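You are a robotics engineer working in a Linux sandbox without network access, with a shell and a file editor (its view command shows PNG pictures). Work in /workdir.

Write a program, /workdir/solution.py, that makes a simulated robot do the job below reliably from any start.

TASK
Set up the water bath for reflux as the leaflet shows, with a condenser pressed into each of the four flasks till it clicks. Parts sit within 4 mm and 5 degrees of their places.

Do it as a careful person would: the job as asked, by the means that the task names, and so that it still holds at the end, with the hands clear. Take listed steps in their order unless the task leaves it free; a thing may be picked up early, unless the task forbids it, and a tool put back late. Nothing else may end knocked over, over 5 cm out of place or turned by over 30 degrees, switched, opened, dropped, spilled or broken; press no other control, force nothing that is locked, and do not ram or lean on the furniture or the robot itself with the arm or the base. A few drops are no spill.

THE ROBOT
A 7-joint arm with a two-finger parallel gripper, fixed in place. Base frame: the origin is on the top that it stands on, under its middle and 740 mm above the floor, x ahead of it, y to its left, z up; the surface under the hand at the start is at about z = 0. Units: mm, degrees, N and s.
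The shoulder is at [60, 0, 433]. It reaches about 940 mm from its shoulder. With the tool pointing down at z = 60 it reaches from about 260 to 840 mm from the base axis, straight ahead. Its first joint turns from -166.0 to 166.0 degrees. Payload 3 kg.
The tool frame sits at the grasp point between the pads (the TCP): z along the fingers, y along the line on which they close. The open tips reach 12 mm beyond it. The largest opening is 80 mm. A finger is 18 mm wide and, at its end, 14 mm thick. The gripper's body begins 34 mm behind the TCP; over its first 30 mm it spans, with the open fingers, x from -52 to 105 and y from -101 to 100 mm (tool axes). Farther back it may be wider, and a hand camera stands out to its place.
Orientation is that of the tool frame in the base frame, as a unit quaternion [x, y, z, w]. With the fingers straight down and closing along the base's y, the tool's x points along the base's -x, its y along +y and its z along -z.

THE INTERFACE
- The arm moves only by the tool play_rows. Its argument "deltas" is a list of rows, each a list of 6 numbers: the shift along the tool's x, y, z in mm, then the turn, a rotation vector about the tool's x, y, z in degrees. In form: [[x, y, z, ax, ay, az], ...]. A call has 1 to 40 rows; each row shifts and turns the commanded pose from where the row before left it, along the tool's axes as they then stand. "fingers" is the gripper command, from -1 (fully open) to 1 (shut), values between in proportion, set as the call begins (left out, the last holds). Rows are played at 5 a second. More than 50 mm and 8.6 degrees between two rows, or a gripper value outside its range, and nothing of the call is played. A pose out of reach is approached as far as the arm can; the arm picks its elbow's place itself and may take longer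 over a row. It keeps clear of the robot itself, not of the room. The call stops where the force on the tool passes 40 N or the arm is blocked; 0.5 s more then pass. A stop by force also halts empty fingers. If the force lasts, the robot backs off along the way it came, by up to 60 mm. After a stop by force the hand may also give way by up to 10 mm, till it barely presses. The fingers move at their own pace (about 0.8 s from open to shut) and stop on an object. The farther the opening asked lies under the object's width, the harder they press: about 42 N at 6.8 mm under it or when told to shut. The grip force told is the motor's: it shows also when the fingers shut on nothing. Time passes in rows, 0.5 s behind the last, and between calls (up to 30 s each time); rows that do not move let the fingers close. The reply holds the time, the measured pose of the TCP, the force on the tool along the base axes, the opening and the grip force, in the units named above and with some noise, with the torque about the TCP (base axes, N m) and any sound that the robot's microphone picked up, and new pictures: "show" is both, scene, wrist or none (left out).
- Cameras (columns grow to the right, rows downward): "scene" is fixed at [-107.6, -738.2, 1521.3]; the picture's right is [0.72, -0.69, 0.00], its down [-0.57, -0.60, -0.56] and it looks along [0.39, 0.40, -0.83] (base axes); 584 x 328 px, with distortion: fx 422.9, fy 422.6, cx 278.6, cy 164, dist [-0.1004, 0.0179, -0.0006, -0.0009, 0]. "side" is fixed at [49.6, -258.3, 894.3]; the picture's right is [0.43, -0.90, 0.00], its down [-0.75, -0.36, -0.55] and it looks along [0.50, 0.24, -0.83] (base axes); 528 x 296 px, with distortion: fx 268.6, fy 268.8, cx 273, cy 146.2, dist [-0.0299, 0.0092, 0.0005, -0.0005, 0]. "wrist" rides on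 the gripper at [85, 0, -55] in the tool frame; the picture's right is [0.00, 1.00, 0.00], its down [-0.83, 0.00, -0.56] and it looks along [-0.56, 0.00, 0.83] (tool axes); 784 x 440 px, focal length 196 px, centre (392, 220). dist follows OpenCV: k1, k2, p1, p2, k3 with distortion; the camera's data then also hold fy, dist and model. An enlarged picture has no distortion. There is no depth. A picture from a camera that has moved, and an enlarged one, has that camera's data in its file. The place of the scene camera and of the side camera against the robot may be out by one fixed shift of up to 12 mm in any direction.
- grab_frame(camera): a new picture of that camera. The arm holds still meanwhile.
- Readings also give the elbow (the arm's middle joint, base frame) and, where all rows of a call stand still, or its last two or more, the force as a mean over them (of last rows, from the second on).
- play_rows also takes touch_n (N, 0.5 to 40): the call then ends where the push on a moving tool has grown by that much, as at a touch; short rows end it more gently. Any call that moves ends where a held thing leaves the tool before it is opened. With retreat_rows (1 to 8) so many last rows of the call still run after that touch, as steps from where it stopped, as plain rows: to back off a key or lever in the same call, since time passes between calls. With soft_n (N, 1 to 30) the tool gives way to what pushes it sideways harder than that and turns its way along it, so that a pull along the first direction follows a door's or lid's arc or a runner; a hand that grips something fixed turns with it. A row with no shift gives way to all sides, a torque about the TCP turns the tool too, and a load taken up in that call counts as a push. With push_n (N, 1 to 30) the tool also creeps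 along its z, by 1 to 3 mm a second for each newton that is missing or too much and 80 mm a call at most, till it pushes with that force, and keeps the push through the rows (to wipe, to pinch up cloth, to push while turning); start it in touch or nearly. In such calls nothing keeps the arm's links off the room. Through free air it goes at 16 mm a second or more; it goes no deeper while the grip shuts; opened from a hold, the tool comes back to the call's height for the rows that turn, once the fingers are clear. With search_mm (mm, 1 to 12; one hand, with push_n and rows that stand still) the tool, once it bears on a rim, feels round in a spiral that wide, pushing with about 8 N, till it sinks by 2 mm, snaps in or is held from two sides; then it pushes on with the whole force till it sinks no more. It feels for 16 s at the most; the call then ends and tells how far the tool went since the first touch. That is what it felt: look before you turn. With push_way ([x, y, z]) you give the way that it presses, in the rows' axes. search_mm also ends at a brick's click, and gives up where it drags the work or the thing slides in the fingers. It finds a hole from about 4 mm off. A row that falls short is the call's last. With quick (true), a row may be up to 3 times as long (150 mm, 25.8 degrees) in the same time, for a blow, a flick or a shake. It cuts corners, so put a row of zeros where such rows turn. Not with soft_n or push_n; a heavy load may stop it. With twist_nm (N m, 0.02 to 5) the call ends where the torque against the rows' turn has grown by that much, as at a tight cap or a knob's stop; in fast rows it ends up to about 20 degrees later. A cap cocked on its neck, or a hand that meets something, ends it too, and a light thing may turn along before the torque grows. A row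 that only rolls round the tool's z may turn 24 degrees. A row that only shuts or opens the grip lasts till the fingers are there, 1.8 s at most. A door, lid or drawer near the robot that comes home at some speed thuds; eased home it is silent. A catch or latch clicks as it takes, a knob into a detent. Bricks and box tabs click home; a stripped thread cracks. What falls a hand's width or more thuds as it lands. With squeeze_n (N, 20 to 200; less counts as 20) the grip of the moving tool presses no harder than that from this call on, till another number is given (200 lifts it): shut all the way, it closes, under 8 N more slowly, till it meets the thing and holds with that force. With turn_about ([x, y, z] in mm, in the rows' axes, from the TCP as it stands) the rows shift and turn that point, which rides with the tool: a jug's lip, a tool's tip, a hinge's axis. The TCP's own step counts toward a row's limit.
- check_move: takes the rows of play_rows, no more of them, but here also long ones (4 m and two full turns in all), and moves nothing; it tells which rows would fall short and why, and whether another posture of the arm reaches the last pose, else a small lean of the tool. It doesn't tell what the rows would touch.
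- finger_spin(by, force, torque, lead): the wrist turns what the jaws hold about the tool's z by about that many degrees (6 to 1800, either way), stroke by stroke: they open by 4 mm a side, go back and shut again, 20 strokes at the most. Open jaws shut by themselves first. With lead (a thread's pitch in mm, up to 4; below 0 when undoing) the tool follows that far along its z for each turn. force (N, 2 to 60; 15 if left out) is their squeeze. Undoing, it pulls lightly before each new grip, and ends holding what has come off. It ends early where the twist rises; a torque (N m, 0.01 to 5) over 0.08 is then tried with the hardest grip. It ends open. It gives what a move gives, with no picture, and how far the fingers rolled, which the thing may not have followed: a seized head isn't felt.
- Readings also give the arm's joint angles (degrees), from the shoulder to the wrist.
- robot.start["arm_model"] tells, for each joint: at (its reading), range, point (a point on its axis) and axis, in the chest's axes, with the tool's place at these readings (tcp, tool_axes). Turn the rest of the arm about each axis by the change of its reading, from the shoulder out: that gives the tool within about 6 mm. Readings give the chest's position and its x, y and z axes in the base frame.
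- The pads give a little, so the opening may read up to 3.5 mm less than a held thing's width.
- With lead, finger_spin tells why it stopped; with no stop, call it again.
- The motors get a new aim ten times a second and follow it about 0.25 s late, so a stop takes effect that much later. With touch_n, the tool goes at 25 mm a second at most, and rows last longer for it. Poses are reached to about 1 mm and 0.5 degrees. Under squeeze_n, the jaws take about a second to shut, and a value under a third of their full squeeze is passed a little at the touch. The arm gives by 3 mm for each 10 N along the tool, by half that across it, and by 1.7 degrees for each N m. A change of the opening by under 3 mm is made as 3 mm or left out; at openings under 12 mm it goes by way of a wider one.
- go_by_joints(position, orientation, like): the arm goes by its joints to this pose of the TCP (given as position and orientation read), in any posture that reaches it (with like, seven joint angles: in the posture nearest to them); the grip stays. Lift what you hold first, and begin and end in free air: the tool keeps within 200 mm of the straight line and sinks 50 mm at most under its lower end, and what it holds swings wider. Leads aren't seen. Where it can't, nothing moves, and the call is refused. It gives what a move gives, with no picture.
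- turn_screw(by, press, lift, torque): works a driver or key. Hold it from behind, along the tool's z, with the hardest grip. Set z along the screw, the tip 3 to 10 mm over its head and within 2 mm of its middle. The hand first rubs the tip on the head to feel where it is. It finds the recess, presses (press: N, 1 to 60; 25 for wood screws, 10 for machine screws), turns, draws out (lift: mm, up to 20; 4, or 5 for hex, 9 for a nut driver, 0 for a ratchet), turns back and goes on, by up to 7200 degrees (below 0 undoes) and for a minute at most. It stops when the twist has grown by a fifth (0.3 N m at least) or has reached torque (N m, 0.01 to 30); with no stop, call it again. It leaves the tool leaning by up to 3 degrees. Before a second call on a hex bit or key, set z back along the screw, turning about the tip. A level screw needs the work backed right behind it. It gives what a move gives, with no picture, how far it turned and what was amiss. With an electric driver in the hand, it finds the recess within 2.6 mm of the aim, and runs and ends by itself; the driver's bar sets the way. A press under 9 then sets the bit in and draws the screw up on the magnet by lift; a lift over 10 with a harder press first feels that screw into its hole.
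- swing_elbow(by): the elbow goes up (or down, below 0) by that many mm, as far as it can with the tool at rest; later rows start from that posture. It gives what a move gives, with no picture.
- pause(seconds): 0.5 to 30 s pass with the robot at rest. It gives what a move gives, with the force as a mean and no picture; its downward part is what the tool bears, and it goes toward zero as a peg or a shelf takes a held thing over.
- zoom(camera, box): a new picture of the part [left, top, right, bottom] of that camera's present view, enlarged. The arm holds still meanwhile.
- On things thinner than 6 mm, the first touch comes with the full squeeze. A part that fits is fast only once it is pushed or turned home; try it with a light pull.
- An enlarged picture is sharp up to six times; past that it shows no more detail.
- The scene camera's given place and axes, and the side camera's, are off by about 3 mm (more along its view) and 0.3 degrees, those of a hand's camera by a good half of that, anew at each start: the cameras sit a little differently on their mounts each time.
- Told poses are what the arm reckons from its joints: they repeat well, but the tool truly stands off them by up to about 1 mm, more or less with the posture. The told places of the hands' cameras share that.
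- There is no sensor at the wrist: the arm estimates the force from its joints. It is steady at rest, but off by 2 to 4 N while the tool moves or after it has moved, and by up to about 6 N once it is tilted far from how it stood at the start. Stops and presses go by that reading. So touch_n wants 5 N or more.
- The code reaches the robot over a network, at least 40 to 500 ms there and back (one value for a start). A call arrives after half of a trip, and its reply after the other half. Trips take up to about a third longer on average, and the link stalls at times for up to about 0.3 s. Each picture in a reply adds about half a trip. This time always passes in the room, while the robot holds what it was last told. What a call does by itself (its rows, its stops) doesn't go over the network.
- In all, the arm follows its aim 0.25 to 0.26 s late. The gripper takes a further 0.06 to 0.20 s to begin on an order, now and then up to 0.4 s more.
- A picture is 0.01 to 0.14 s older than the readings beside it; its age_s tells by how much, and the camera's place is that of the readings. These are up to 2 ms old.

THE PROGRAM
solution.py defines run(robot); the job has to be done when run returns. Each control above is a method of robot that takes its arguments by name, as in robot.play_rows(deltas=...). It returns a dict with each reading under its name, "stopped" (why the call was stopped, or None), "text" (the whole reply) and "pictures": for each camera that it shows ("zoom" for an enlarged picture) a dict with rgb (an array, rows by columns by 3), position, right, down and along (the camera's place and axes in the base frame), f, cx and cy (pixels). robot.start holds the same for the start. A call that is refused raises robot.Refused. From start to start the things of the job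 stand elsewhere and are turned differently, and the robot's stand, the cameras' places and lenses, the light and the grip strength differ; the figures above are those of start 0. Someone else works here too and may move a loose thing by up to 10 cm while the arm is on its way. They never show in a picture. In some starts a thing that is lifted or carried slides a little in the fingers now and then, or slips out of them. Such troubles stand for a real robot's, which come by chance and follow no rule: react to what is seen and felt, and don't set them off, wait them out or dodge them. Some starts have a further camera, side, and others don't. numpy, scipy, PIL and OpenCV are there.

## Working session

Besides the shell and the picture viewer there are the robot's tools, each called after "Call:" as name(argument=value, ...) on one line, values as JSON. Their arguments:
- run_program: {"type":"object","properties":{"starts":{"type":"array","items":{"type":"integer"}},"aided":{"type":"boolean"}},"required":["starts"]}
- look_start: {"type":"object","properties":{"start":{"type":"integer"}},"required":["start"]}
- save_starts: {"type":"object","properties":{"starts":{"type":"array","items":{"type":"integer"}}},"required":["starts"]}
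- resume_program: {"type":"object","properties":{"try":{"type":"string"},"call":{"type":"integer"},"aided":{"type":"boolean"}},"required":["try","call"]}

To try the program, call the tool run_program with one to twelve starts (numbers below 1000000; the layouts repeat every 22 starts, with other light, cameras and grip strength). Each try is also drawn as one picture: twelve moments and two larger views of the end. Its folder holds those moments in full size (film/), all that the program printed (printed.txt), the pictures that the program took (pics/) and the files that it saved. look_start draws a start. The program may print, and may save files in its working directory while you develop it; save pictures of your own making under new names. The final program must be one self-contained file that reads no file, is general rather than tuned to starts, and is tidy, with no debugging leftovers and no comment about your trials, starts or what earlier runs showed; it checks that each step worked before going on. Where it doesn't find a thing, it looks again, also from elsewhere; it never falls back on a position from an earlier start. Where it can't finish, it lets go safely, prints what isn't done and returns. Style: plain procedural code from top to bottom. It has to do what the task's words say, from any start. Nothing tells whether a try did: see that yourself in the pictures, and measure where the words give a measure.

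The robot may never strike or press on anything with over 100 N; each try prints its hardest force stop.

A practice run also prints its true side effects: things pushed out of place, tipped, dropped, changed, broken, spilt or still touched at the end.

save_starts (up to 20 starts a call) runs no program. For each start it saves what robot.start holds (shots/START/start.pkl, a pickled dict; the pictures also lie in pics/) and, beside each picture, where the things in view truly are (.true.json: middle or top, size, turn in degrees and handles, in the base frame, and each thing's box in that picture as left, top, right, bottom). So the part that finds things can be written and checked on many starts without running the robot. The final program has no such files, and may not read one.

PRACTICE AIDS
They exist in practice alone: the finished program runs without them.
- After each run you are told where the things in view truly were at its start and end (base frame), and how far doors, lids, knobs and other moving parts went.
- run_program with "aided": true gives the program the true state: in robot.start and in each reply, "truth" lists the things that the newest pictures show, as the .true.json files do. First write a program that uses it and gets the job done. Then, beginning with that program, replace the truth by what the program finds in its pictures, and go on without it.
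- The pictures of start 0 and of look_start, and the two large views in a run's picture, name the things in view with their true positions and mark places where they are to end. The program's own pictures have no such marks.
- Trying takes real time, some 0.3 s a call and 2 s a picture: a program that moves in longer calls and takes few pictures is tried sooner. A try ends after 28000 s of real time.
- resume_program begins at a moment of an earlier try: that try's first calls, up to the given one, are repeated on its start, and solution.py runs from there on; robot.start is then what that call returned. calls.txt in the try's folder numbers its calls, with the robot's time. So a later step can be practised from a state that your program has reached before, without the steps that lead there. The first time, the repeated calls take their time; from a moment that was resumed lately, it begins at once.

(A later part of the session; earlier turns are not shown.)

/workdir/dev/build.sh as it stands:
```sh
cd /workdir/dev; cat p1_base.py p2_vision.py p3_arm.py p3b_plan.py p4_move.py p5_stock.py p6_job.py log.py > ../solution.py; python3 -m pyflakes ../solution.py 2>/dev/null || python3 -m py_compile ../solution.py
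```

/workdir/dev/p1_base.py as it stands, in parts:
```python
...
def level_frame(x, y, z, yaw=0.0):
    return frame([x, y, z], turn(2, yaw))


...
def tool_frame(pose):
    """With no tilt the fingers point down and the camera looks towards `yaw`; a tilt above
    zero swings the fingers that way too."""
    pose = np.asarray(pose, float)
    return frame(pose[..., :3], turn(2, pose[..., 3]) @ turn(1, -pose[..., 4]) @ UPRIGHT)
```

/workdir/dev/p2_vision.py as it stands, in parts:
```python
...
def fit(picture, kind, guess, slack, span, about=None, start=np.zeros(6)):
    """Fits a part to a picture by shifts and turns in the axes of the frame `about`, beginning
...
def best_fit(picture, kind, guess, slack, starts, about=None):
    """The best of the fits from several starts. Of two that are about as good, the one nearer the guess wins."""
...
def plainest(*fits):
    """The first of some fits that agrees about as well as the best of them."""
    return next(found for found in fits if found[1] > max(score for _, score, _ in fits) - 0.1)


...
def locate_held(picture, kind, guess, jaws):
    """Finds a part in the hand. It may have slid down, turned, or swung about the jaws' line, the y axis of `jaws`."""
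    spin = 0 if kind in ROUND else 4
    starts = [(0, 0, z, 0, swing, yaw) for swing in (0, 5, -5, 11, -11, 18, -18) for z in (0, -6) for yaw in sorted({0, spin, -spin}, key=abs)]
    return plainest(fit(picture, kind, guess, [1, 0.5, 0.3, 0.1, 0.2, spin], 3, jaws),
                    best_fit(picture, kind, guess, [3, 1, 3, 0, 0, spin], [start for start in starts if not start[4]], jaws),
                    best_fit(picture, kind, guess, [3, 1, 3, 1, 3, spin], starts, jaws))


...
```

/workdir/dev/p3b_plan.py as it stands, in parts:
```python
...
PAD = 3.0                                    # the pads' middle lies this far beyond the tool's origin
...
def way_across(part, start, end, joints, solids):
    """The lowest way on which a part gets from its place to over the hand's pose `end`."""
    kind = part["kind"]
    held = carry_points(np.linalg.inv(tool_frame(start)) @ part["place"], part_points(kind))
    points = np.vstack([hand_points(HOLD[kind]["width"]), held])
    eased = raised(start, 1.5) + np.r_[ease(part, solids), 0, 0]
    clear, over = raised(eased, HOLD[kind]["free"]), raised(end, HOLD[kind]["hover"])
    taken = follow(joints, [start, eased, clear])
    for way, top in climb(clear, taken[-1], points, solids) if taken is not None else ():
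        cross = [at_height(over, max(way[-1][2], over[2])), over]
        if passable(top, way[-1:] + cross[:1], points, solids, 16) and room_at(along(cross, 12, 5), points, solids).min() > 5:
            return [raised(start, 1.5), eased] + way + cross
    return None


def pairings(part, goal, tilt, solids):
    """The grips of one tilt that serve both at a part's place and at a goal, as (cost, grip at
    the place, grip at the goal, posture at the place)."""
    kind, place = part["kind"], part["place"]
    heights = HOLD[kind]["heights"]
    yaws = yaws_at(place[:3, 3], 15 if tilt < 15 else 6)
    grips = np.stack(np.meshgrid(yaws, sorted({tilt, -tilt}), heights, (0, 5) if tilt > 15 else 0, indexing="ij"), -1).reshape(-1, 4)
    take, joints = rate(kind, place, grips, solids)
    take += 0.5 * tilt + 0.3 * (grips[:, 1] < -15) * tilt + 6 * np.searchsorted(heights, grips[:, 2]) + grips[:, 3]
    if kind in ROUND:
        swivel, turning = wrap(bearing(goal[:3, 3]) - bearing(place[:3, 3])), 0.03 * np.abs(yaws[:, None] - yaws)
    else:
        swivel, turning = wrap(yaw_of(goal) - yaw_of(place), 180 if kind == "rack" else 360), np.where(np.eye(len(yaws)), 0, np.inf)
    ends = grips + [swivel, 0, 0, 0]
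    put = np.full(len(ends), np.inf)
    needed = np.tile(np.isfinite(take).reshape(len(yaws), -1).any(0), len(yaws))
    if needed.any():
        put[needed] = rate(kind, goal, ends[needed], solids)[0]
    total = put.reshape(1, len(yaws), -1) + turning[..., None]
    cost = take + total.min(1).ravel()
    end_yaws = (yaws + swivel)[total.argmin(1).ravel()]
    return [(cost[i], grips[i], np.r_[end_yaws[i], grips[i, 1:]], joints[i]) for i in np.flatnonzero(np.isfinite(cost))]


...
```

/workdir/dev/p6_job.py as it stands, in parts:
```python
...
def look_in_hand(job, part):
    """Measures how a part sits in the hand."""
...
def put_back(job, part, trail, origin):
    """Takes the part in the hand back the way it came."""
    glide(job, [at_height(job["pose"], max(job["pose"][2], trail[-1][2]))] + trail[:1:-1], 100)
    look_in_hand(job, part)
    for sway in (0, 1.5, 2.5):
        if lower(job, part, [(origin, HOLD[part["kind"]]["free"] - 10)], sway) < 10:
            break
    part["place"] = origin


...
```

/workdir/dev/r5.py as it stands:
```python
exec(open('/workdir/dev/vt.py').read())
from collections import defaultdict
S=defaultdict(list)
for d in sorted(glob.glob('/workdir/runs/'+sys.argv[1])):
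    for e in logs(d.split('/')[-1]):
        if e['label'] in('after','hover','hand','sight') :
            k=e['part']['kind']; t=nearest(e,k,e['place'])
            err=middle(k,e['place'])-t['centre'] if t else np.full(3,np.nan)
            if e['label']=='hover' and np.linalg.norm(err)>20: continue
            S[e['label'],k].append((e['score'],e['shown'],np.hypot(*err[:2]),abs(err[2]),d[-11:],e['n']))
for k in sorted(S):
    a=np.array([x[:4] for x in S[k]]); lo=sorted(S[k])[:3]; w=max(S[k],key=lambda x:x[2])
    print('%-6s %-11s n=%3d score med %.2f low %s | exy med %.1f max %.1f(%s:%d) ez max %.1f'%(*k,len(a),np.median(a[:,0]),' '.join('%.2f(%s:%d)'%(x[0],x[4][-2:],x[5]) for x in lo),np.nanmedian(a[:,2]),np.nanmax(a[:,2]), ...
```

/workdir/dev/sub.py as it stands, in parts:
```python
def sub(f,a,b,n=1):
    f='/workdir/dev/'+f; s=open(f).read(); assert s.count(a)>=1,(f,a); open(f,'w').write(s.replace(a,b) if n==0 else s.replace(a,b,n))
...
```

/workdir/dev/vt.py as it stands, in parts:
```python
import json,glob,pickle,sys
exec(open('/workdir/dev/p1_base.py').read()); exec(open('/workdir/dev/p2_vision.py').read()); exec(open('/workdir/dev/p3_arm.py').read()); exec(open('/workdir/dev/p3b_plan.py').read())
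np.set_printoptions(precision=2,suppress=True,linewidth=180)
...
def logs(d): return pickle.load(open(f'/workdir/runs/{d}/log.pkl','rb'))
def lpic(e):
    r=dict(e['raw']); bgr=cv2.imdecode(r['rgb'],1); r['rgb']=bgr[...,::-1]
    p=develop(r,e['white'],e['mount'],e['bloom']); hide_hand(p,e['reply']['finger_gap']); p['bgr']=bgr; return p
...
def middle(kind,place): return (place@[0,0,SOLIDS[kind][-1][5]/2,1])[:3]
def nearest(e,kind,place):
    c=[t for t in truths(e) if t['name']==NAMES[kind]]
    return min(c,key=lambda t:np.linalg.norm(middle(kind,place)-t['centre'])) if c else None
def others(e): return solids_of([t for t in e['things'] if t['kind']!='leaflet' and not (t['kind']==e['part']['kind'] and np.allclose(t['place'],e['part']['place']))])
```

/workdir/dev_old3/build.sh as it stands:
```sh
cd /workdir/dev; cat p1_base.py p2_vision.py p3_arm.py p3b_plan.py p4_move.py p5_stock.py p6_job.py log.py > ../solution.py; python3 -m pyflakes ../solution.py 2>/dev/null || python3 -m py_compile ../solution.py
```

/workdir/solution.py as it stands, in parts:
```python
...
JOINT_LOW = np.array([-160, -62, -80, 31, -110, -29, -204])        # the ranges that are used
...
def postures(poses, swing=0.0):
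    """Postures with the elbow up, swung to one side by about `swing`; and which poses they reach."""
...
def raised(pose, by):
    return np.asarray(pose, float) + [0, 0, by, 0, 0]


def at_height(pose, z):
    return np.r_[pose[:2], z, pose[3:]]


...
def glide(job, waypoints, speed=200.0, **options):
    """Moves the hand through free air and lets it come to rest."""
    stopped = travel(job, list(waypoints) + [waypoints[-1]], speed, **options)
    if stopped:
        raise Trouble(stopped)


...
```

```bash
cd /workdir && cat dev/sub.py && cat > /tmp/e1.py <<'EOF'
exec(open('/workdir/dev/sub.py').read())
sub('p2_vision.py','''    starts = [(0, 0, z, 0, swing, yaw) for swing in (0, 5, -5, 11, -11, 18, -18) for z in (0, -6) for yaw in sorted({0, spin, -spin}, key=abs)]
    return plainest(fit(picture, kind, guess, [1, 0.5, 0.3, 0.1, 0.2, spin], 3, jaws),
                    best_fit(picture, kind, guess, [3, 1, 3, 0, 0, spin], [start for start in starts if not start[4]], jaws),
                    best_fit(picture, kind, guess, [3, 1, 3, 1, 3, spin], starts, jaws))''',
'''    yaws = sorted({0, spin, -spin}, key=abs)
    slid = [(0, 0, z, 0, 0, yaw) for z in (0, -5, -10, -15, -20, 5) for yaw in yaws]
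    swung = [(0, 0, z, 0, swing, yaw) for swing in (0, 5, -5, 11, -11, 18, -18) for z in (0, -6, -13) for yaw in yaws]
    return plainest(fit(picture, kind, guess, [1, 0.5, 0.3, 0.1, 0.2, spin], 3, jaws),
                    best_fit(picture, kind, guess, [3, 1, 3, 0, 0, spin], slid, jaws),
                    best_fit(picture, kind, guess, [3, 1, 3, 1, 3, spin], swung, jaws))''')
EOF
python3 /tmp/e1.py; cat > dev/h1.py <<'EOF'
exec(open('/workdir/dev/vt.py').read())
import time
from collections import defaultdict
S=defaultdict(list)
for d in sorted(sum((glob.glob('/workdir/runs/'+a) for a in sys.argv[1:]),[])):
    for e in logs(d.split('/')[-1]):
        if e['label']=='hand':
            k=e['part']['kind']; p=dict(lpic(e),solids=others(e))
            jaws=level_frame(*(e['tool']@[0,0,PAD,1])[:3],e['pose'][3])
            t0=time.time(); place,score,_=locate_held(p,k,e['part']['place'],jaws); t0=time.time()-t0
            t=nearest(e,k,place); err=middle(k,place)-t['centre']; old=middle(k,e['place'])-t['centre']
            S[k].append((score,np.hypot(*err[:2]),abs(err[2]),t0))
            if np.abs(err).max()>2.5 or np.abs(old).max()>2.5: print(d[-11:],e['n'],k,'score %.2f/%.2f'%(score,e['score']),err,old)
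for k in S: a=np.array(S[k]); print(k,len(a),np.median(a,0),a.max(0),a[:,0].min())
EOF
export OMP_NUM_THREADS=1 OPENBLAS_NUM_THREADS=1; (python3 dev/h1.py '019_start5*' '019_start4*' > /tmp/a.txt &  python3 dev/h1.py '019_start6*' > /tmp/b.txt; wait); cat /tmp/a.txt /tmp/b.txt
```

```text
def sub(f,a,b,n=1):
    f='/workdir/dev/'+f; s=open(f).read(); assert s.count(a)>=1,(f,a); open(f,'w').write(s.replace(a,b) if n==0 else s.replace(a,b,n))
def between(f,a,b,new):
    f='/workdir/dev/'+f; s=open(f).read(); i=s.index(a); j=s.index(b,i); open(f,'w').write(s[:i]+new+s[j:])
019_start47 187 cover score 0.91/0.91 [-2.81  0.13  0.49] [-2.81  0.13  0.49]
019_start47 345 condenser score 0.95/0.95 [-2.54  0.41 -0.15] [-2.54  0.41 -0.15]
019_start56 153 flask score 0.90/0.58 [-0.08 -0.25 -0.12] [-0.13 -2.38 13.33]
019_start56 159 flask score 0.88/0.60 [-0.36 -0.42 -0.18] [-0.2  -2.69 13.62]
019_start56 165 flask score 0.90/0.59 [ 0.19 -0.43 -0.23] [ 0.29 -2.85 13.87]
019_start56 171 flask score 0.84/0.57 [-0.64 -0.73 -0.64] [-0.45 -3.01 13.17]
019_start56 177 flask score 0.89/0.57 [ 0.1  -0.2  -0.23] [ 0.31 -2.46 13.36]
019_start56 185 flask score 0.98/0.60 [-1.64  0.47 -0.22] [-3.82  0.47  6.3 ]
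019_start59 177 cover score 0.90/0.90 [-2.86  0.76  0.39] [-2.86  0.76  0.39]
019_start59 180 cover score 0.85/0.85 [-2.72  0.3  -0.12] [-2.72  0.3  -0.12]
019_start59 184 cover score 0.89/0.89 [-2.79  1.28  0.34] [-2.79  1.28  0.34]
019_start59 342 condenser score 0.90/0.90 [-2.64  0.22 -0.69] [-2.64  0.22 -0.69]
rack 18 [0.85 0.81 0.19 3.41] [0.89 1.76 0.56 3.93] 0.5677281751575851
flask 30 [0.87 0.84 0.32 0.65] [0.98 2.25 1.4  0.68] 0.7190432554731766
cover 18 [0.89 1.41 0.36 2.66] [0.96 3.07 0.8  3.96] 0.7511094009679086
ring 24 [0.89 0.8  0.15 0.57] [0.94 1.87 0.62 0.65] 0.7843546038216885
thermometer 6 [0.93 1.15 0.98 0.07] [0.94 1.6  1.9  0.16] 0.8244482590521256
condenser 24 [0.89 1.2  0.75 0.54] [0.99 2.65 1.64 0.65] 0.6220344359618287
rack 18 [0.79 0.91 0.29 3.45] [0.88 1.6  0.8  4.13] 0.6796070926402715
flask 22 [0.82 1.03 0.46 0.66] [0.95 2.15 0.96 0.73] 0.5908286670252445
cover 12 [0.85 1.16 0.26 2.97] [0.97 2.15 0.88 3.99] 0.7021528018845452
ring 17 [0.85 0.66 0.21 0.61] [0.93 1.57 0.73 0.66] 0.793883459743898
thermometer 4 [0.91 0.86 0.21 0.07] [0.94 1.24 0.76 0.07] 0.8341796118322582
condenser 16 [0.85 1.35 0.53 0.52] [0.97 1.97 1.04 0.6 ] 0.7691941250015721
```

```bash
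cd /workdir && grep -n "slid\|swung" dev/p2_vision.py && grep -n "heights=" dev/p3b_plan.py
```

```text
287:    """Finds a part in the hand. It may have slid down, turned, or swung about the jaws' line, the y axis of `jaws`."""
290:    slid = [(0, 0, z, 0, 0, yaw) for z in (0, -5, -10, -15, -20, 5) for yaw in yaws]
291:    swung = [(0, 0, z, 0, swing, yaw) for swing in (0, 5, -5, 11, -11, 18, -18) for z in (0, -6, -13) for yaw in yaws]
293:                    best_fit(picture, kind, guess, [3, 1, 3, 0, 0, spin], slid, jaws),
294:                    best_fit(picture, kind, guess, [3, 1, 3, 1, 3, spin], swung, jaws))
9:HOLD = {"rack": dict(width=16, gap=44, heights=(62, 66), free=10, hover=104),
10:        "flask": dict(width=28, gap=54, heights=(93, 97), free=10, hover=95),
11:        "cover": dict(width=20, gap=44, heights=(26, 30), free=10, hover=62),
12:        "ring": dict(width=44, gap=62, heights=(20, 22), free=10, hover=120),
13:        "thermometer": dict(width=7, gap=26, heights=(162, 169, 176), free=62, hover=75),
14:        "condenser": dict(width=18, gap=38, heights=(158, 164), free=36, hover=75)}
```

```bash
cd /workdir && cat > /tmp/e2.py <<'EOF'
exec(open('/workdir/dev/sub.py').read())
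sub('p3b_plan.py','heights=(62, 66), free=10, hover=104','heights=(60, 66), free=10, hover=104')
sub('p3b_plan.py','heights=(93, 97), free=10, hover=95','heights=(89, 93, 97), free=10, hover=104')
sub('p3b_plan.py','heights=(26, 30), free=10, hover=62','heights=(23, 26, 30), free=10, hover=62')
sub('p3b_plan.py','heights=(162, 169, 176)','heights=(156, 162, 169, 176)')
sub('p3b_plan.py','heights=(158, 164)','heights=(153, 158, 164)')
sub('p3b_plan.py','points, solids, 16) and','points, solids, 24) and')
sub('p3b_plan.py','6 * np.searchsorted(heights, grips[:, 2])','(grips[:, 2] - heights[0])')
EOF
python3 /tmp/e2.py; export OMP_NUM_THREADS=1 OPENBLAS_NUM_THREADS=1; sed -i 's/e\[.shown.\]/e.get("shown",0)/' dev/r5.py; (python3 dev/q1.py 0 1 2 3 4 5 6 7 8 9 10 > /tmp/a.txt &  python3 dev/q1.py 11 12 13 14 15 16 17 18 19 20 21 > /tmp/b.txt; wait); cat /tmp/a.txt /tmp/b.txt | cut -c1-420
```

```text
0: ra:c42 y0 t-14 h60/0 z194Aq[-40, 0, 0](3s) fl:c14 y150 t0 h89/0 z226Aq[19, 0, 0](1s) fl:c14 y120 t0 h89/0 z226Aq[37, 0, 0](1s) fl:c41 y9 t19 h89/5 z263Aq[52, 2, 1](2s) fl:c45 y27 t30 h89/5 z263Aq[50, 13, 7](4s) co:c57 y189 t37 h30/0 z204Aq[-32, 2, -3](15s) ri:c26 y90 t0 h22/0 z248Aq[-4, 0, 0](1s) ri:c26 y135 t0 h22/0 z248Aq[15, 0, 0](1s) ri:c33 y105 t0 h22/0 z248Aq[-23, 0, 0](1s) ri:c26 y45 t0 h22/0 z248Aq[40, 0, 
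1: ra:c27 y150 t0 h60/0 z194Aq[-41, 0, 0](1s) fl:c17 y0 t0 h89/0 z226Aq[14, 0, 0](1s) fl:c13 y30 t0 h89/0 z226Aq[39, 0, 0](1s) fl:c41 y-3 t27 h89/5 z263Aq[49, -1, -1](3s) fl:c45 y3 t30 h89/5 z263Aq[50, 2, 1](3s) co:c48 y183 t33 h30/0 z204Aq[-31, 1, -1](12s) ri:c26 y90 t0 h22/0 z248Aq[-2, 0, 0](1s) ri:c26 y120 t0 h22/0 z248Aq[-18, 0, 0](1s) ri:c26 y180 t0 h22/0 z248Aq[20, 0, 0](1s) ri:c26 y45 t0 h22/0 z248Aq[42, 0, 0]
2: ra:c29 y-90 t0 h60/0 z194ADq[-38, 0, 0](1s) fl:c15 y45 t0 h89/0 z226Aq[17, 0, 0](1s) fl:c12 y120 t0 h89/0 z226Aq[34, 0, 0](1s) fl:c47 y-3 t30 h89/5 z283Aq[49, -2, -1](3s) fl:c44 y3 t30 h89/5 z263Aq[50, 2, 1](3s) co:c70 y15 t-33 h30/0 z204Aq[-40, 23, 4](17s) ri:c26 y90 t0 h22/0 z248Aq[-3, 0, 0](1s) ri:c26 y135 t0 h22/0 z248Aq[15, 0, 0](1s) ri:c26 y135 t0 h22/0 z248Aq[-22, 0, 0](1s) ri:c26 y45 t0 h22/0 z248Aq[44, 0,
3: ra:c42 y-3 t-23 h60/0 z194Aq[-34, 0, 1](4s) fl:c15 y15 t0 h89/0 z226Aq[17, 0, 0](1s) fl:c13 y150 t0 h89/0 z226Aq[37, 0, 0](1s) fl:c32 y180 t-14 h89/0 z263Aq[52, 0, 0](1s) fl:c42 y3 t27 h89/5 z263Aq[50, 1, 1](2s) co:c63 y189 t37 h30/0 z204Aq[-35, 2, -3](18s) ri:c26 y75 t0 h22/0 z248Aq[-3, 0, 0](1s) ri:c26 y135 t0 h22/0 z248Aq[15, 0, 0](1s) ri:c30 y105 t0 h22/0 z248Aq[-25, 0, 0](1s) ri:c26 y45 t0 h22/0 z248Aq[42, 0,
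4: ra:c55 y3 t-27 h66/0 z200Aq[-33, 0, -1](11s) fl:c16 y45 t0 h89/0 z226Aq[18, 0, 0](1s) fl:c14 y135 t0 h89/0 z324Aq[39, 0, 0](1s) fl:c53 y27 t30 h97/0 z271Aq[51, 13, 7](5s) fl:c73 y3 t37 h97/5 z271Aq[49, 2, 1](6s) co:c42 y147 t19 h26/0 z200Aq[-38, 33, 25](4s) ri:c26 y135 t0 h22/0 z248Aq[-8, 0, 0](1s) ri:c43 y120 t14 h22/0 z248Aq[11, 9, 11](2s) ri:c26 y180 t0 h22/0 z248Aq[28, 0, 0](1s) ri:c41 y180 t-7 h22/0 z248Aq[48
5: ra:c42 y0 t-14 h60/0 z194Aq[-40, 0, 0](3s) fl:c14 y0 t0 h89/0 z226Aq[12, 0, 0](1s) fl:c13 y135 t0 h89/0 z226Aq[33, 0, 0](1s) fl:c35 y180 t-14 h89/0 z263Aq[55, 0, 0](1s) fl:c41 y9 t23 h89/5 z263Aq[51, 3, 2](2s) co:c75 y189 t37 h30/0 z204ADq[-39, 25, 5](15s) ri:c39 y105 t7 h22/0 z248Aq[-8, 8, 9](1s) ri:c26 y135 t0 h22/0 z248Aq[14, 0, 0](1s) ri:c26 y135 t0 h22/0 z248Aq[-28, 0, 0](1s) ri:c26 y45 t0 h22/0 z248Aq[32, 0,
6: ra:c38 y-15 t-7 h60/0 z194Aq[-41, 3, 4](1s) fl:c15 y0 t0 h89/0 z226Aq[13, 0, 0](1s) fl:c12 y120 t0 h89/0 z226Aq[33, 0, 0](1s) fl:c53 y21 t33 h93/0 z267Aq[50, 12, 6](6s) fl:c52 y3 t33 h89/5 z263Aq[50, 2, 1](3s) co:c56 y183 t33 h30/0 z204Aq[-39, 24, 8](15s) ri:c31 y105 t0 h22/0 z248Aq[-5, 0, 0](1s) ri:c26 y135 t0 h22/0 z248Aq[15, 0, 0](1s) ri:c26 y105 t0 h22/0 z248Aq[-23, 0, 0](1s) ri:c26 y30 t0 h22/0 z248Aq[47, 0, 
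7: ra:c44 y-3 t-23 h60/0 z194Aq[-35, 0, 1](4s) fl:c16 y30 t0 h89/0 z226Aq[14, 0, 0](1s) fl:c12 y120 t0 h89/0 z226Aq[36, 0, 0](1s) fl:c30 y180 t-14 h89/0 z263Aq[53, 0, 0](1s) fl:c43 y15 t27 h89/5 z263Aq[50, 7, 3](2s) co:c61 y195 t33 h30/0 z204Aq[-40, 23, 4](15s) ri:c26 y75 t0 h22/0 z248Aq[-3, 0, 0](1s) ri:c26 y135 t0 h22/0 z248Aq[15, 0, 0](1s) ri:c26 y120 t0 h22/0 z248Aq[-22, 0, 0](1s) ri:c26 y45 t0 h22/0 z248Aq[36, 0
8: ra:c43 y0 t-14 h60/0 z194Aq[-41, 0, 0](3s) fl:c25 y45 t0 h93/0 z230Aq[15, 0, 0](1s) fl:c12 y120 t0 h89/0 z226Aq[35, 0, 0](1s) fl:c39 y-9 t19 h89/5 z263Aq[51, -2, -1](2s) fl:c47 y3 t33 h89/5 z263Aq[49, 2, 1](3s) co:c66 y3 t-30 h30/0 z204Aq[-40, 23, 9](16s) ri:c44 y123 t19 h22/0 z248Aq[1, 10, 15](3s) ri:c26 y135 t0 h22/0 z248Aq[15, 0, 0](1s) ri:c27 y105 t0 h22/0 z248Aq[-22, 0, 0](1s) ri:c27 y150 t0 h22/0 z248Aq[19, 
9: ra:c41 y0 t-14 h60/0 z194Aq[-40, 0, 0](2s) fl:c16 y15 t0 h89/0 z226Aq[14, 0, 0](1s) fl:c13 y135 t0 h89/0 z226Aq[37, 0, 0](1s) fl:c39 y3 t23 h89/0 z263Aq[51, 1, 1](2s) fl:c54 y3 t33 h93/5 z267Aq[50, 2, 1](4s) co:c70 y195 t33 h30/0 z204ADq[-40, 23, 4](14s) ri:c26 y90 t0 h22/0 z248Aq[-5, 0, 0](1s) ri:c26 y135 t0 h22/0 z248Aq[14, 0, 0](1s) ri:c49 y117 t19 h22/0 z248Aq[-21, -10, 13](6s) ri:c26 y45 t0 h22/0 z248Aq[38, 0
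10: ra:c34 y-90 t0 h60/0 z194ADq[-39, 0, 0](1s) fl:c14 y15 t0 h89/0 z226Aq[16, 0, 0](1s) fl:c13 y135 t0 h89/0 z226Aq[35, 0, 0](1s) fl:c50 y3 t33 h89/0 z383Aq[51, 28, -28](4s) fl:c49 y3 t33 h89/5 z263Aq[50, 2, 1](2s) co:c68 y9 t-30 h30/0 z204Aq[-40, 23, 6](15s) ri:c26 y90 t0 h22/0 z248Aq[-3, 0, 0](1s) ri:c26 y135 t0 h22/0 z248Aq[16, 0, 0](1s) ri:c44 y105 t7 h22/0 z248Aq[-21, 10, 12](3s) ri:c26 y45 t0 h22/0 z248Aq[42, 
11: ra:c32 y180 t-14 h60/0 z194Aq[50, 0, 0](2s) fl:c33 y15 t0 h89/0 z226Aq[-22, 0, 0](1s) fl:c15 y45 t0 h89/0 z226Aq[-32, 0, 0](1s) fl:c40 y33 t-19 h89/0 z226Aq[-36, 20, 1](3s) fl:c48 y177 t30 h89/0 z226Aq[-37, 0, 1](6s) co:c51 y-15 t19 h30/0 z204Aq[46, -4, -2](8s) ri:c26 y45 t0 h22/0 z248Aq[-8, 0, 0](1s) ri:c47 y-105 t7 h22/0 z248Aq[7, -34, -4](4s) ri:c26 y120 t0 h22/0 z248Aq[-24, 0, 0](1s) ri:c54 y-99 t19 h22/0 z24
12: ra:c48 y-3 t-27 h66/0 z200Aq[-33, 0, 1](6s) fl:c15 y45 t0 h89/0 z226Aq[16, 0, 0](1s) fl:c13 y120 t0 h89/0 z226Aq[36, 0, 0](1s) fl:c45 y3 t23 h89/0 z263Aq[50, 1, 1](3s) fl:c44 y3 t23 h89/5 z263Aq[52, 1, 1](2s) co:c68 y189 t37 h30/0 z204Aq[-37, 2, -3](17s) ri:c49 y105 t23 h22/0 z248Aq[1, 18, 23](7s) ri:c26 y135 t0 h22/0 z248Aq[16, 0, 0](1s) ri:c26 y120 t0 h22/0 z248Aq[-23, 0, 0](1s) ri:c26 y45 t0 h22/0 z248Aq[36, 0
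13: ra:c30 y180 t-14 h60/0 z194Aq[49, 0, 0](2s) fl:c14 y150 t0 h89/0 z226Aq[-20, 0, 0](1s) fl:c30 y45 t0 h89/0 z226Aq[-40, 0, 0](1s) fl:c34 y0 t-7 h89/0 z226Aq[-38, 0, 0](1s) fl:c52 y183 t37 h89/0 z225Aq[-35, 0, -1](9s) co:c48 y-9 t19 h26/0 z200Aq[45, -3, -1](6s) ri:c26 y150 t0 h22/0 z248Aq[-10, 0, 0](1s) ri:c28 y-105 t0 h22/0 z248Aq[7, -26, 4](1s) ri:c26 y120 t0 h22/0 z248Aq[-28, 0, 0](1s) ri:c31 y-105 t0 h22/0 z248
14: ra:c51 y-3 t-30 h66/0 z200Aq[-32, 0, 1](9s) fl:c16 y30 t0 h89/0 z226Aq[14, 0, 0](1s) fl:c13 y135 t0 h89/0 z226Aq[34, 0, 0](1s) fl:c51 y15 t27 h97/0 z271Aq[52, 6, 3](6s) fl:c76 y177 t-37 h97/5 z271Aq[50, -2, -1](6s) co:c56 y183 t33 h30/5 z204Aq[-33, 1, -1](15s) ri:c29 y105 t0 h22/0 z248Aq[-3, 0, 0](1s) ri:c26 y105 t0 h22/0 z248Aq[17, 0, 0](1s) ri:c49 y123 t23 h22/0 z248Aq[-18, -12, 14](6s) ri:c26 y135 t0 h22/0 z24
15: ra:c36 y0 t-14 h60/0 z194Aq[-38, 0, 0](2s) fl:c15 y-15 t0 h89/0 z226Aq[13, 0, 0](1s) fl:c12 y45 t0 h89/0 z226Aq[30, 0, 0](1s) fl:c38 y180 t-14 h93/0 z267Aq[56, 0, 0](1s) fl:c43 y3 t30 h89/5 z263Aq[49, 2, 1](3s) co:c63 y183 t37 h30/0 z204Aq[-34, 1, -1](15s) ri:c32 y90 t0 h22/0 z248Aq[-3, 0, 0](1s) ri:c26 y135 t0 h22/0 z248Aq[15, 0, 0](1s) ri:c26 y105 t0 h22/0 z248Aq[-22, 0, 0](1s) ri:c26 y45 t0 h22/0 z248Aq[33, 0,
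16: ra:c40 y0 t-14 h60/0 z194Aq[-40, 0, 0](2s) fl:c17 y0 t0 h89/0 z226Aq[12, 0, 0](1s) fl:c13 y105 t0 h89/0 z226Aq[36, 0, 0](1s) fl:c42 y15 t27 h89/5 z263Aq[50, 7, 3](3s) fl:c45 y3 t23 h89/5 z263Aq[52, 1, 1](1s) co:c75 y183 t37 h30/0 z204Aq[-43, 24, 8](16s) ri:c26 y90 t0 h22/0 z248Aq[-2, 0, 0](1s) ri:c26 y120 t0 h22/0 z248Aq[15, 0, 0](1s) ri:c26 y105 t0 h22/0 z248Aq[-29, 0, 0](1s) ri:c26 y45 t0 h22/0 z248Aq[37, 0, 0]
17: ra:c35 y180 t-14 h60/0 z194Aq[51, 0, 0](1s) fl:c16 y15 t0 h89/0 z226Aq[-31, 0, 0](1s) fl:c35 y-30 t-7 h89/0 z226Aq[-38, 4, 6](1s) fl:c38 y177 t27 h89/0 z226Aq[-36, 0, 1](5s) fl:c55 y183 t30 h89/0 z226Aq[-36, 0, -1](11s) co:c17 y90 t0 h23/0 z198Aq[39, 0, 0](1s) ri:c40 y-90 t7 h22/0 z248Aq[2, -36, -7](1s) ri:c26 y-75 t0 h22/0 z248Aq[-15, 0, 0](1s) ri:c34 y75 t0 h22/0 z248Aq[-37, 0, 0](1s) ri:c51 y159 t23 h22/0 z248
18: ra:c35 y150 t0 h60/0 z194ADq[-39, 0, 0](2s) fl:c17 y15 t0 h89/0 z226Aq[16, 0, 0](1s) fl:c13 y45 t0 h89/0 z226Aq[39, 0, 0](1s) fl:c46 y9 t30 h89/0 z263Aq[49, 5, 2](4s) fl:c64 y3 t37 h97/5 z291Aq[50, 2, 1](6s) co:c46 y183 t33 h30/0 z204Aq[-31, 1, -1](12s) ri:c26 y90 t0 h22/0 z248Aq[0, 0, 0](1s) ri:c26 y120 t0 h22/0 z248Aq[-17, 0, 0](1s) ri:c26 y180 t0 h22/0 z248Aq[18, 0, 0](1s) ri:c28 y30 t0 h22/0 z248Aq[49, 0, 0](
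19: ra:c41 y-3 t-23 h60/0 z194Aq[-34, 0, 1](3s) fl:c14 y0 t0 h89/0 z226Aq[16, 0, 0](0s) fl:c14 y105 t0 h89/0 z226Aq[37, 0, 0](1s) fl:c13 y45 t0 h89/0 z264Aq[45, 0, 0](1s) fl:c42 y3 t23 h89/5 z263Aq[52, 1, 1](1s) co:c68 y189 t37 h30/0 z204Aq[-34, 2, -3](14s) ri:c26 y105 t0 h22/0 z248Aq[-4, 0, 0](1s) ri:c26 y135 t0 h22/0 z248Aq[16, 0, 0](1s) ri:c26 y120 t0 h22/0 z248Aq[-21, 0, 0](1s) ri:c26 y45 t0 h22/0 z248Aq[36, 0, 0
20: ra:c63 y-3 t-33 h66/0 z200Aq[-36, 0, 1](12s) fl:c14 y30 t0 h89/0 z226Aq[21, 0, 0](1s) fl:c13 y150 t0 h89/0 z226Aq[42, 0, 0](1s) fl:c50 y27 t33 h93/0 z267Aq[51, 15, 7](4s) fl:c48 y3 t30 h89/5 z283Aq[50, 2, 1](3s) co:c48 y153 t27 h26/0 z200Aq[-31, -1, 9](8s) ri:c26 y135 t0 h22/0 z248Aq[7, 0, 0](1s) ri:c26 y120 t0 h22/0 z248Aq[-17, 0, 0](1s) ri:c26 y15 t0 h22/0 z248Aq[24, 0, 0](1s) ri:c32 y-45 t0 h22/0 z248Aq[50, 0,
21: ra:c45 y-3 t-27 h66/0 z200Aq[-31, 0, 1](5s) fl:c14 y0 t0 h89/0 z226Aq[18, 0, 0](1s) fl:c13 y105 t0 h89/0 z226Aq[38, 0, 0](1s) fl:c39 y15 t19 h89/5 z263Aq[51, 4, 2](2s) fl:c35 y3 t23 h89/0 z263Aq[52, 1, 1](2s) co:c60 y195 t33 h30/0 z204Aq[-41, 23, 4](14s) ri:c30 y105 t0 h22/0 z248Aq[-5, 0, 0](1s) ri:c26 y135 t0 h22/0 z248Aq[13, 0, 0](1s) ri:c26 y120 t0 h22/0 z248Aq[-24, 0, 0](1s) ri:c26 y45 t0 h22/0 z248Aq[38, 0, 
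```

```bash
cd /workdir && cat > /tmp/e3.py <<'EOF'
exec(open('/workdir/dev/sub.py').read())
sub('p3b_plan.py','heights=(23, 26, 30), free=10, hover=62','heights=(26, 30), free=10, hover=62')
sub('p3b_plan.py','(grips[:, 2] - heights[0])','6 * np.searchsorted(heights, grips[:, 2])')
sub('p6_job.py','''    glide(job, [at_height(job["pose"], max(job["pose"][2], trail[-1][2]))] + trail[:1:-1], 100)
    look_in_hand(job, part)
''','''    way = [at_height(job["pose"], max(job["pose"][2], trail[-1][2]))] + trail[:1:-1]
    glide(job, way[:-1] + [raised(way[-1], 20)], 100)
    look_in_hand(job, part)
''')
EOF
python3 /tmp/e3.py; sh dev/build.sh; grep -n "def put_back" -A10 solution.py; cat > /tmp/r.py <<'EOF'
exec(open('/workdir/dev/vt.py').read())
for z in (14,40,93,108,150,200,235,248,260,280,300):
    best=None
    for t in np.arange(20,90,2.):
        rs=np.arange(800,960,1.)
        P=np.c_[60+rs,0*rs,0*rs+z,0*rs,0*rs+t]
        j,ok=postures(P)
        if ok.any() and (best is None or rs[ok].max()>best[0]): best=(rs[ok].max(),t,j[ok][-1].round())
    print(z,best)
print(JOINT_LOW)
EOF
python3 /tmp/r.py
```

```text
1295:def put_back(job, part, trail, origin):
1296-    """Takes the part in the hand back the way it came."""
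1297-    way = [at_height(job["pose"], max(job["pose"][2], trail[-1][2]))] + trail[:1:-1]
1298-    glide(job, way[:-1] + [raised(way[-1], 20)], 100)
1299-    look_in_hand(job, part)
1300-    for sway in (0, 1.5, 2.5):
1301-        if lower(job, part, [(origin, HOLD[part["kind"]]["free"] - 10)], sway) < 10:
1302-            break
1303-    part["place"] = origin
1304-
1305-
14 (np.float64(845.0), np.float64(38.0), array([-0., 97., -0., 34.,  0., 11.,  0.]))
40 (np.float64(858.0), np.float64(40.0), array([-0., 97.,  0., 31., -0., 12.,  0.]))
93 (np.float64(881.0), np.float64(44.0), array([-0., 94., -0., 31.,  0., 11.,  0.]))
108 (np.float64(886.0), np.float64(44.0), array([-0., 92., -0., 31.,  0., 13.,  0.]))
150 (np.float64(901.0), np.float64(50.0), array([-0., 91., -0., 31.,  0.,  8.,  0.]))
200 (np.float64(915.0), np.float64(52.0), array([-0., 87., -0., 31.,  0., 10.,  0.]))
235 (np.float64(923.0), np.float64(52.0), array([-0., 84., -0., 31., -0., 13.,  0.]))
248 (np.float64(926.0), np.float64(54.0), array([-0., 84., -0., 31.,  0., 11.,  0.]))
260 (np.float64(928.0), np.float64(54.0), array([-0., 83., -0., 31.,  0., 12.,  0.]))
280 (np.float64(932.0), np.float64(58.0), array([-0., 82., -0., 31., -0.,  9.,  0.]))
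300 (np.float64(935.0), np.float64(58.0), array([-0., 81., -0., 31.,  0., 10.,  0.]))
[-160  -62  -80   31 -110  -29 -204]
```

```bash
cd /workdir && cat > /tmp/e4.py <<'EOF'
exec(open('/workdir/dev/sub.py').read())
sub('p6_job.py','''    way = [at_height(job["pose"], max(job["pose"][2], trail[-1][2]))] + trail[:1:-1]
    glide(job, way[:-1] + [raised(way[-1], 20)], 100)
    look_in_hand(job, part)
''','''    look_in_hand(job, part)
    sag = max(origin[2, 3] + 1.5 - (tool_frame(trail[0]) @ part["hold"])[2, 3], 0)
    way = [raised(pose, sag) for pose in trail[:1:-1]]
    glide(job, [at_height(job["pose"], max(job["pose"][2], trail[-1][2] + sag))] + way, 100)
    look_in_hand(job, part)
''')
EOF
python3 /tmp/e4.py; sh dev/build.sh
```

```text
(no output)
```

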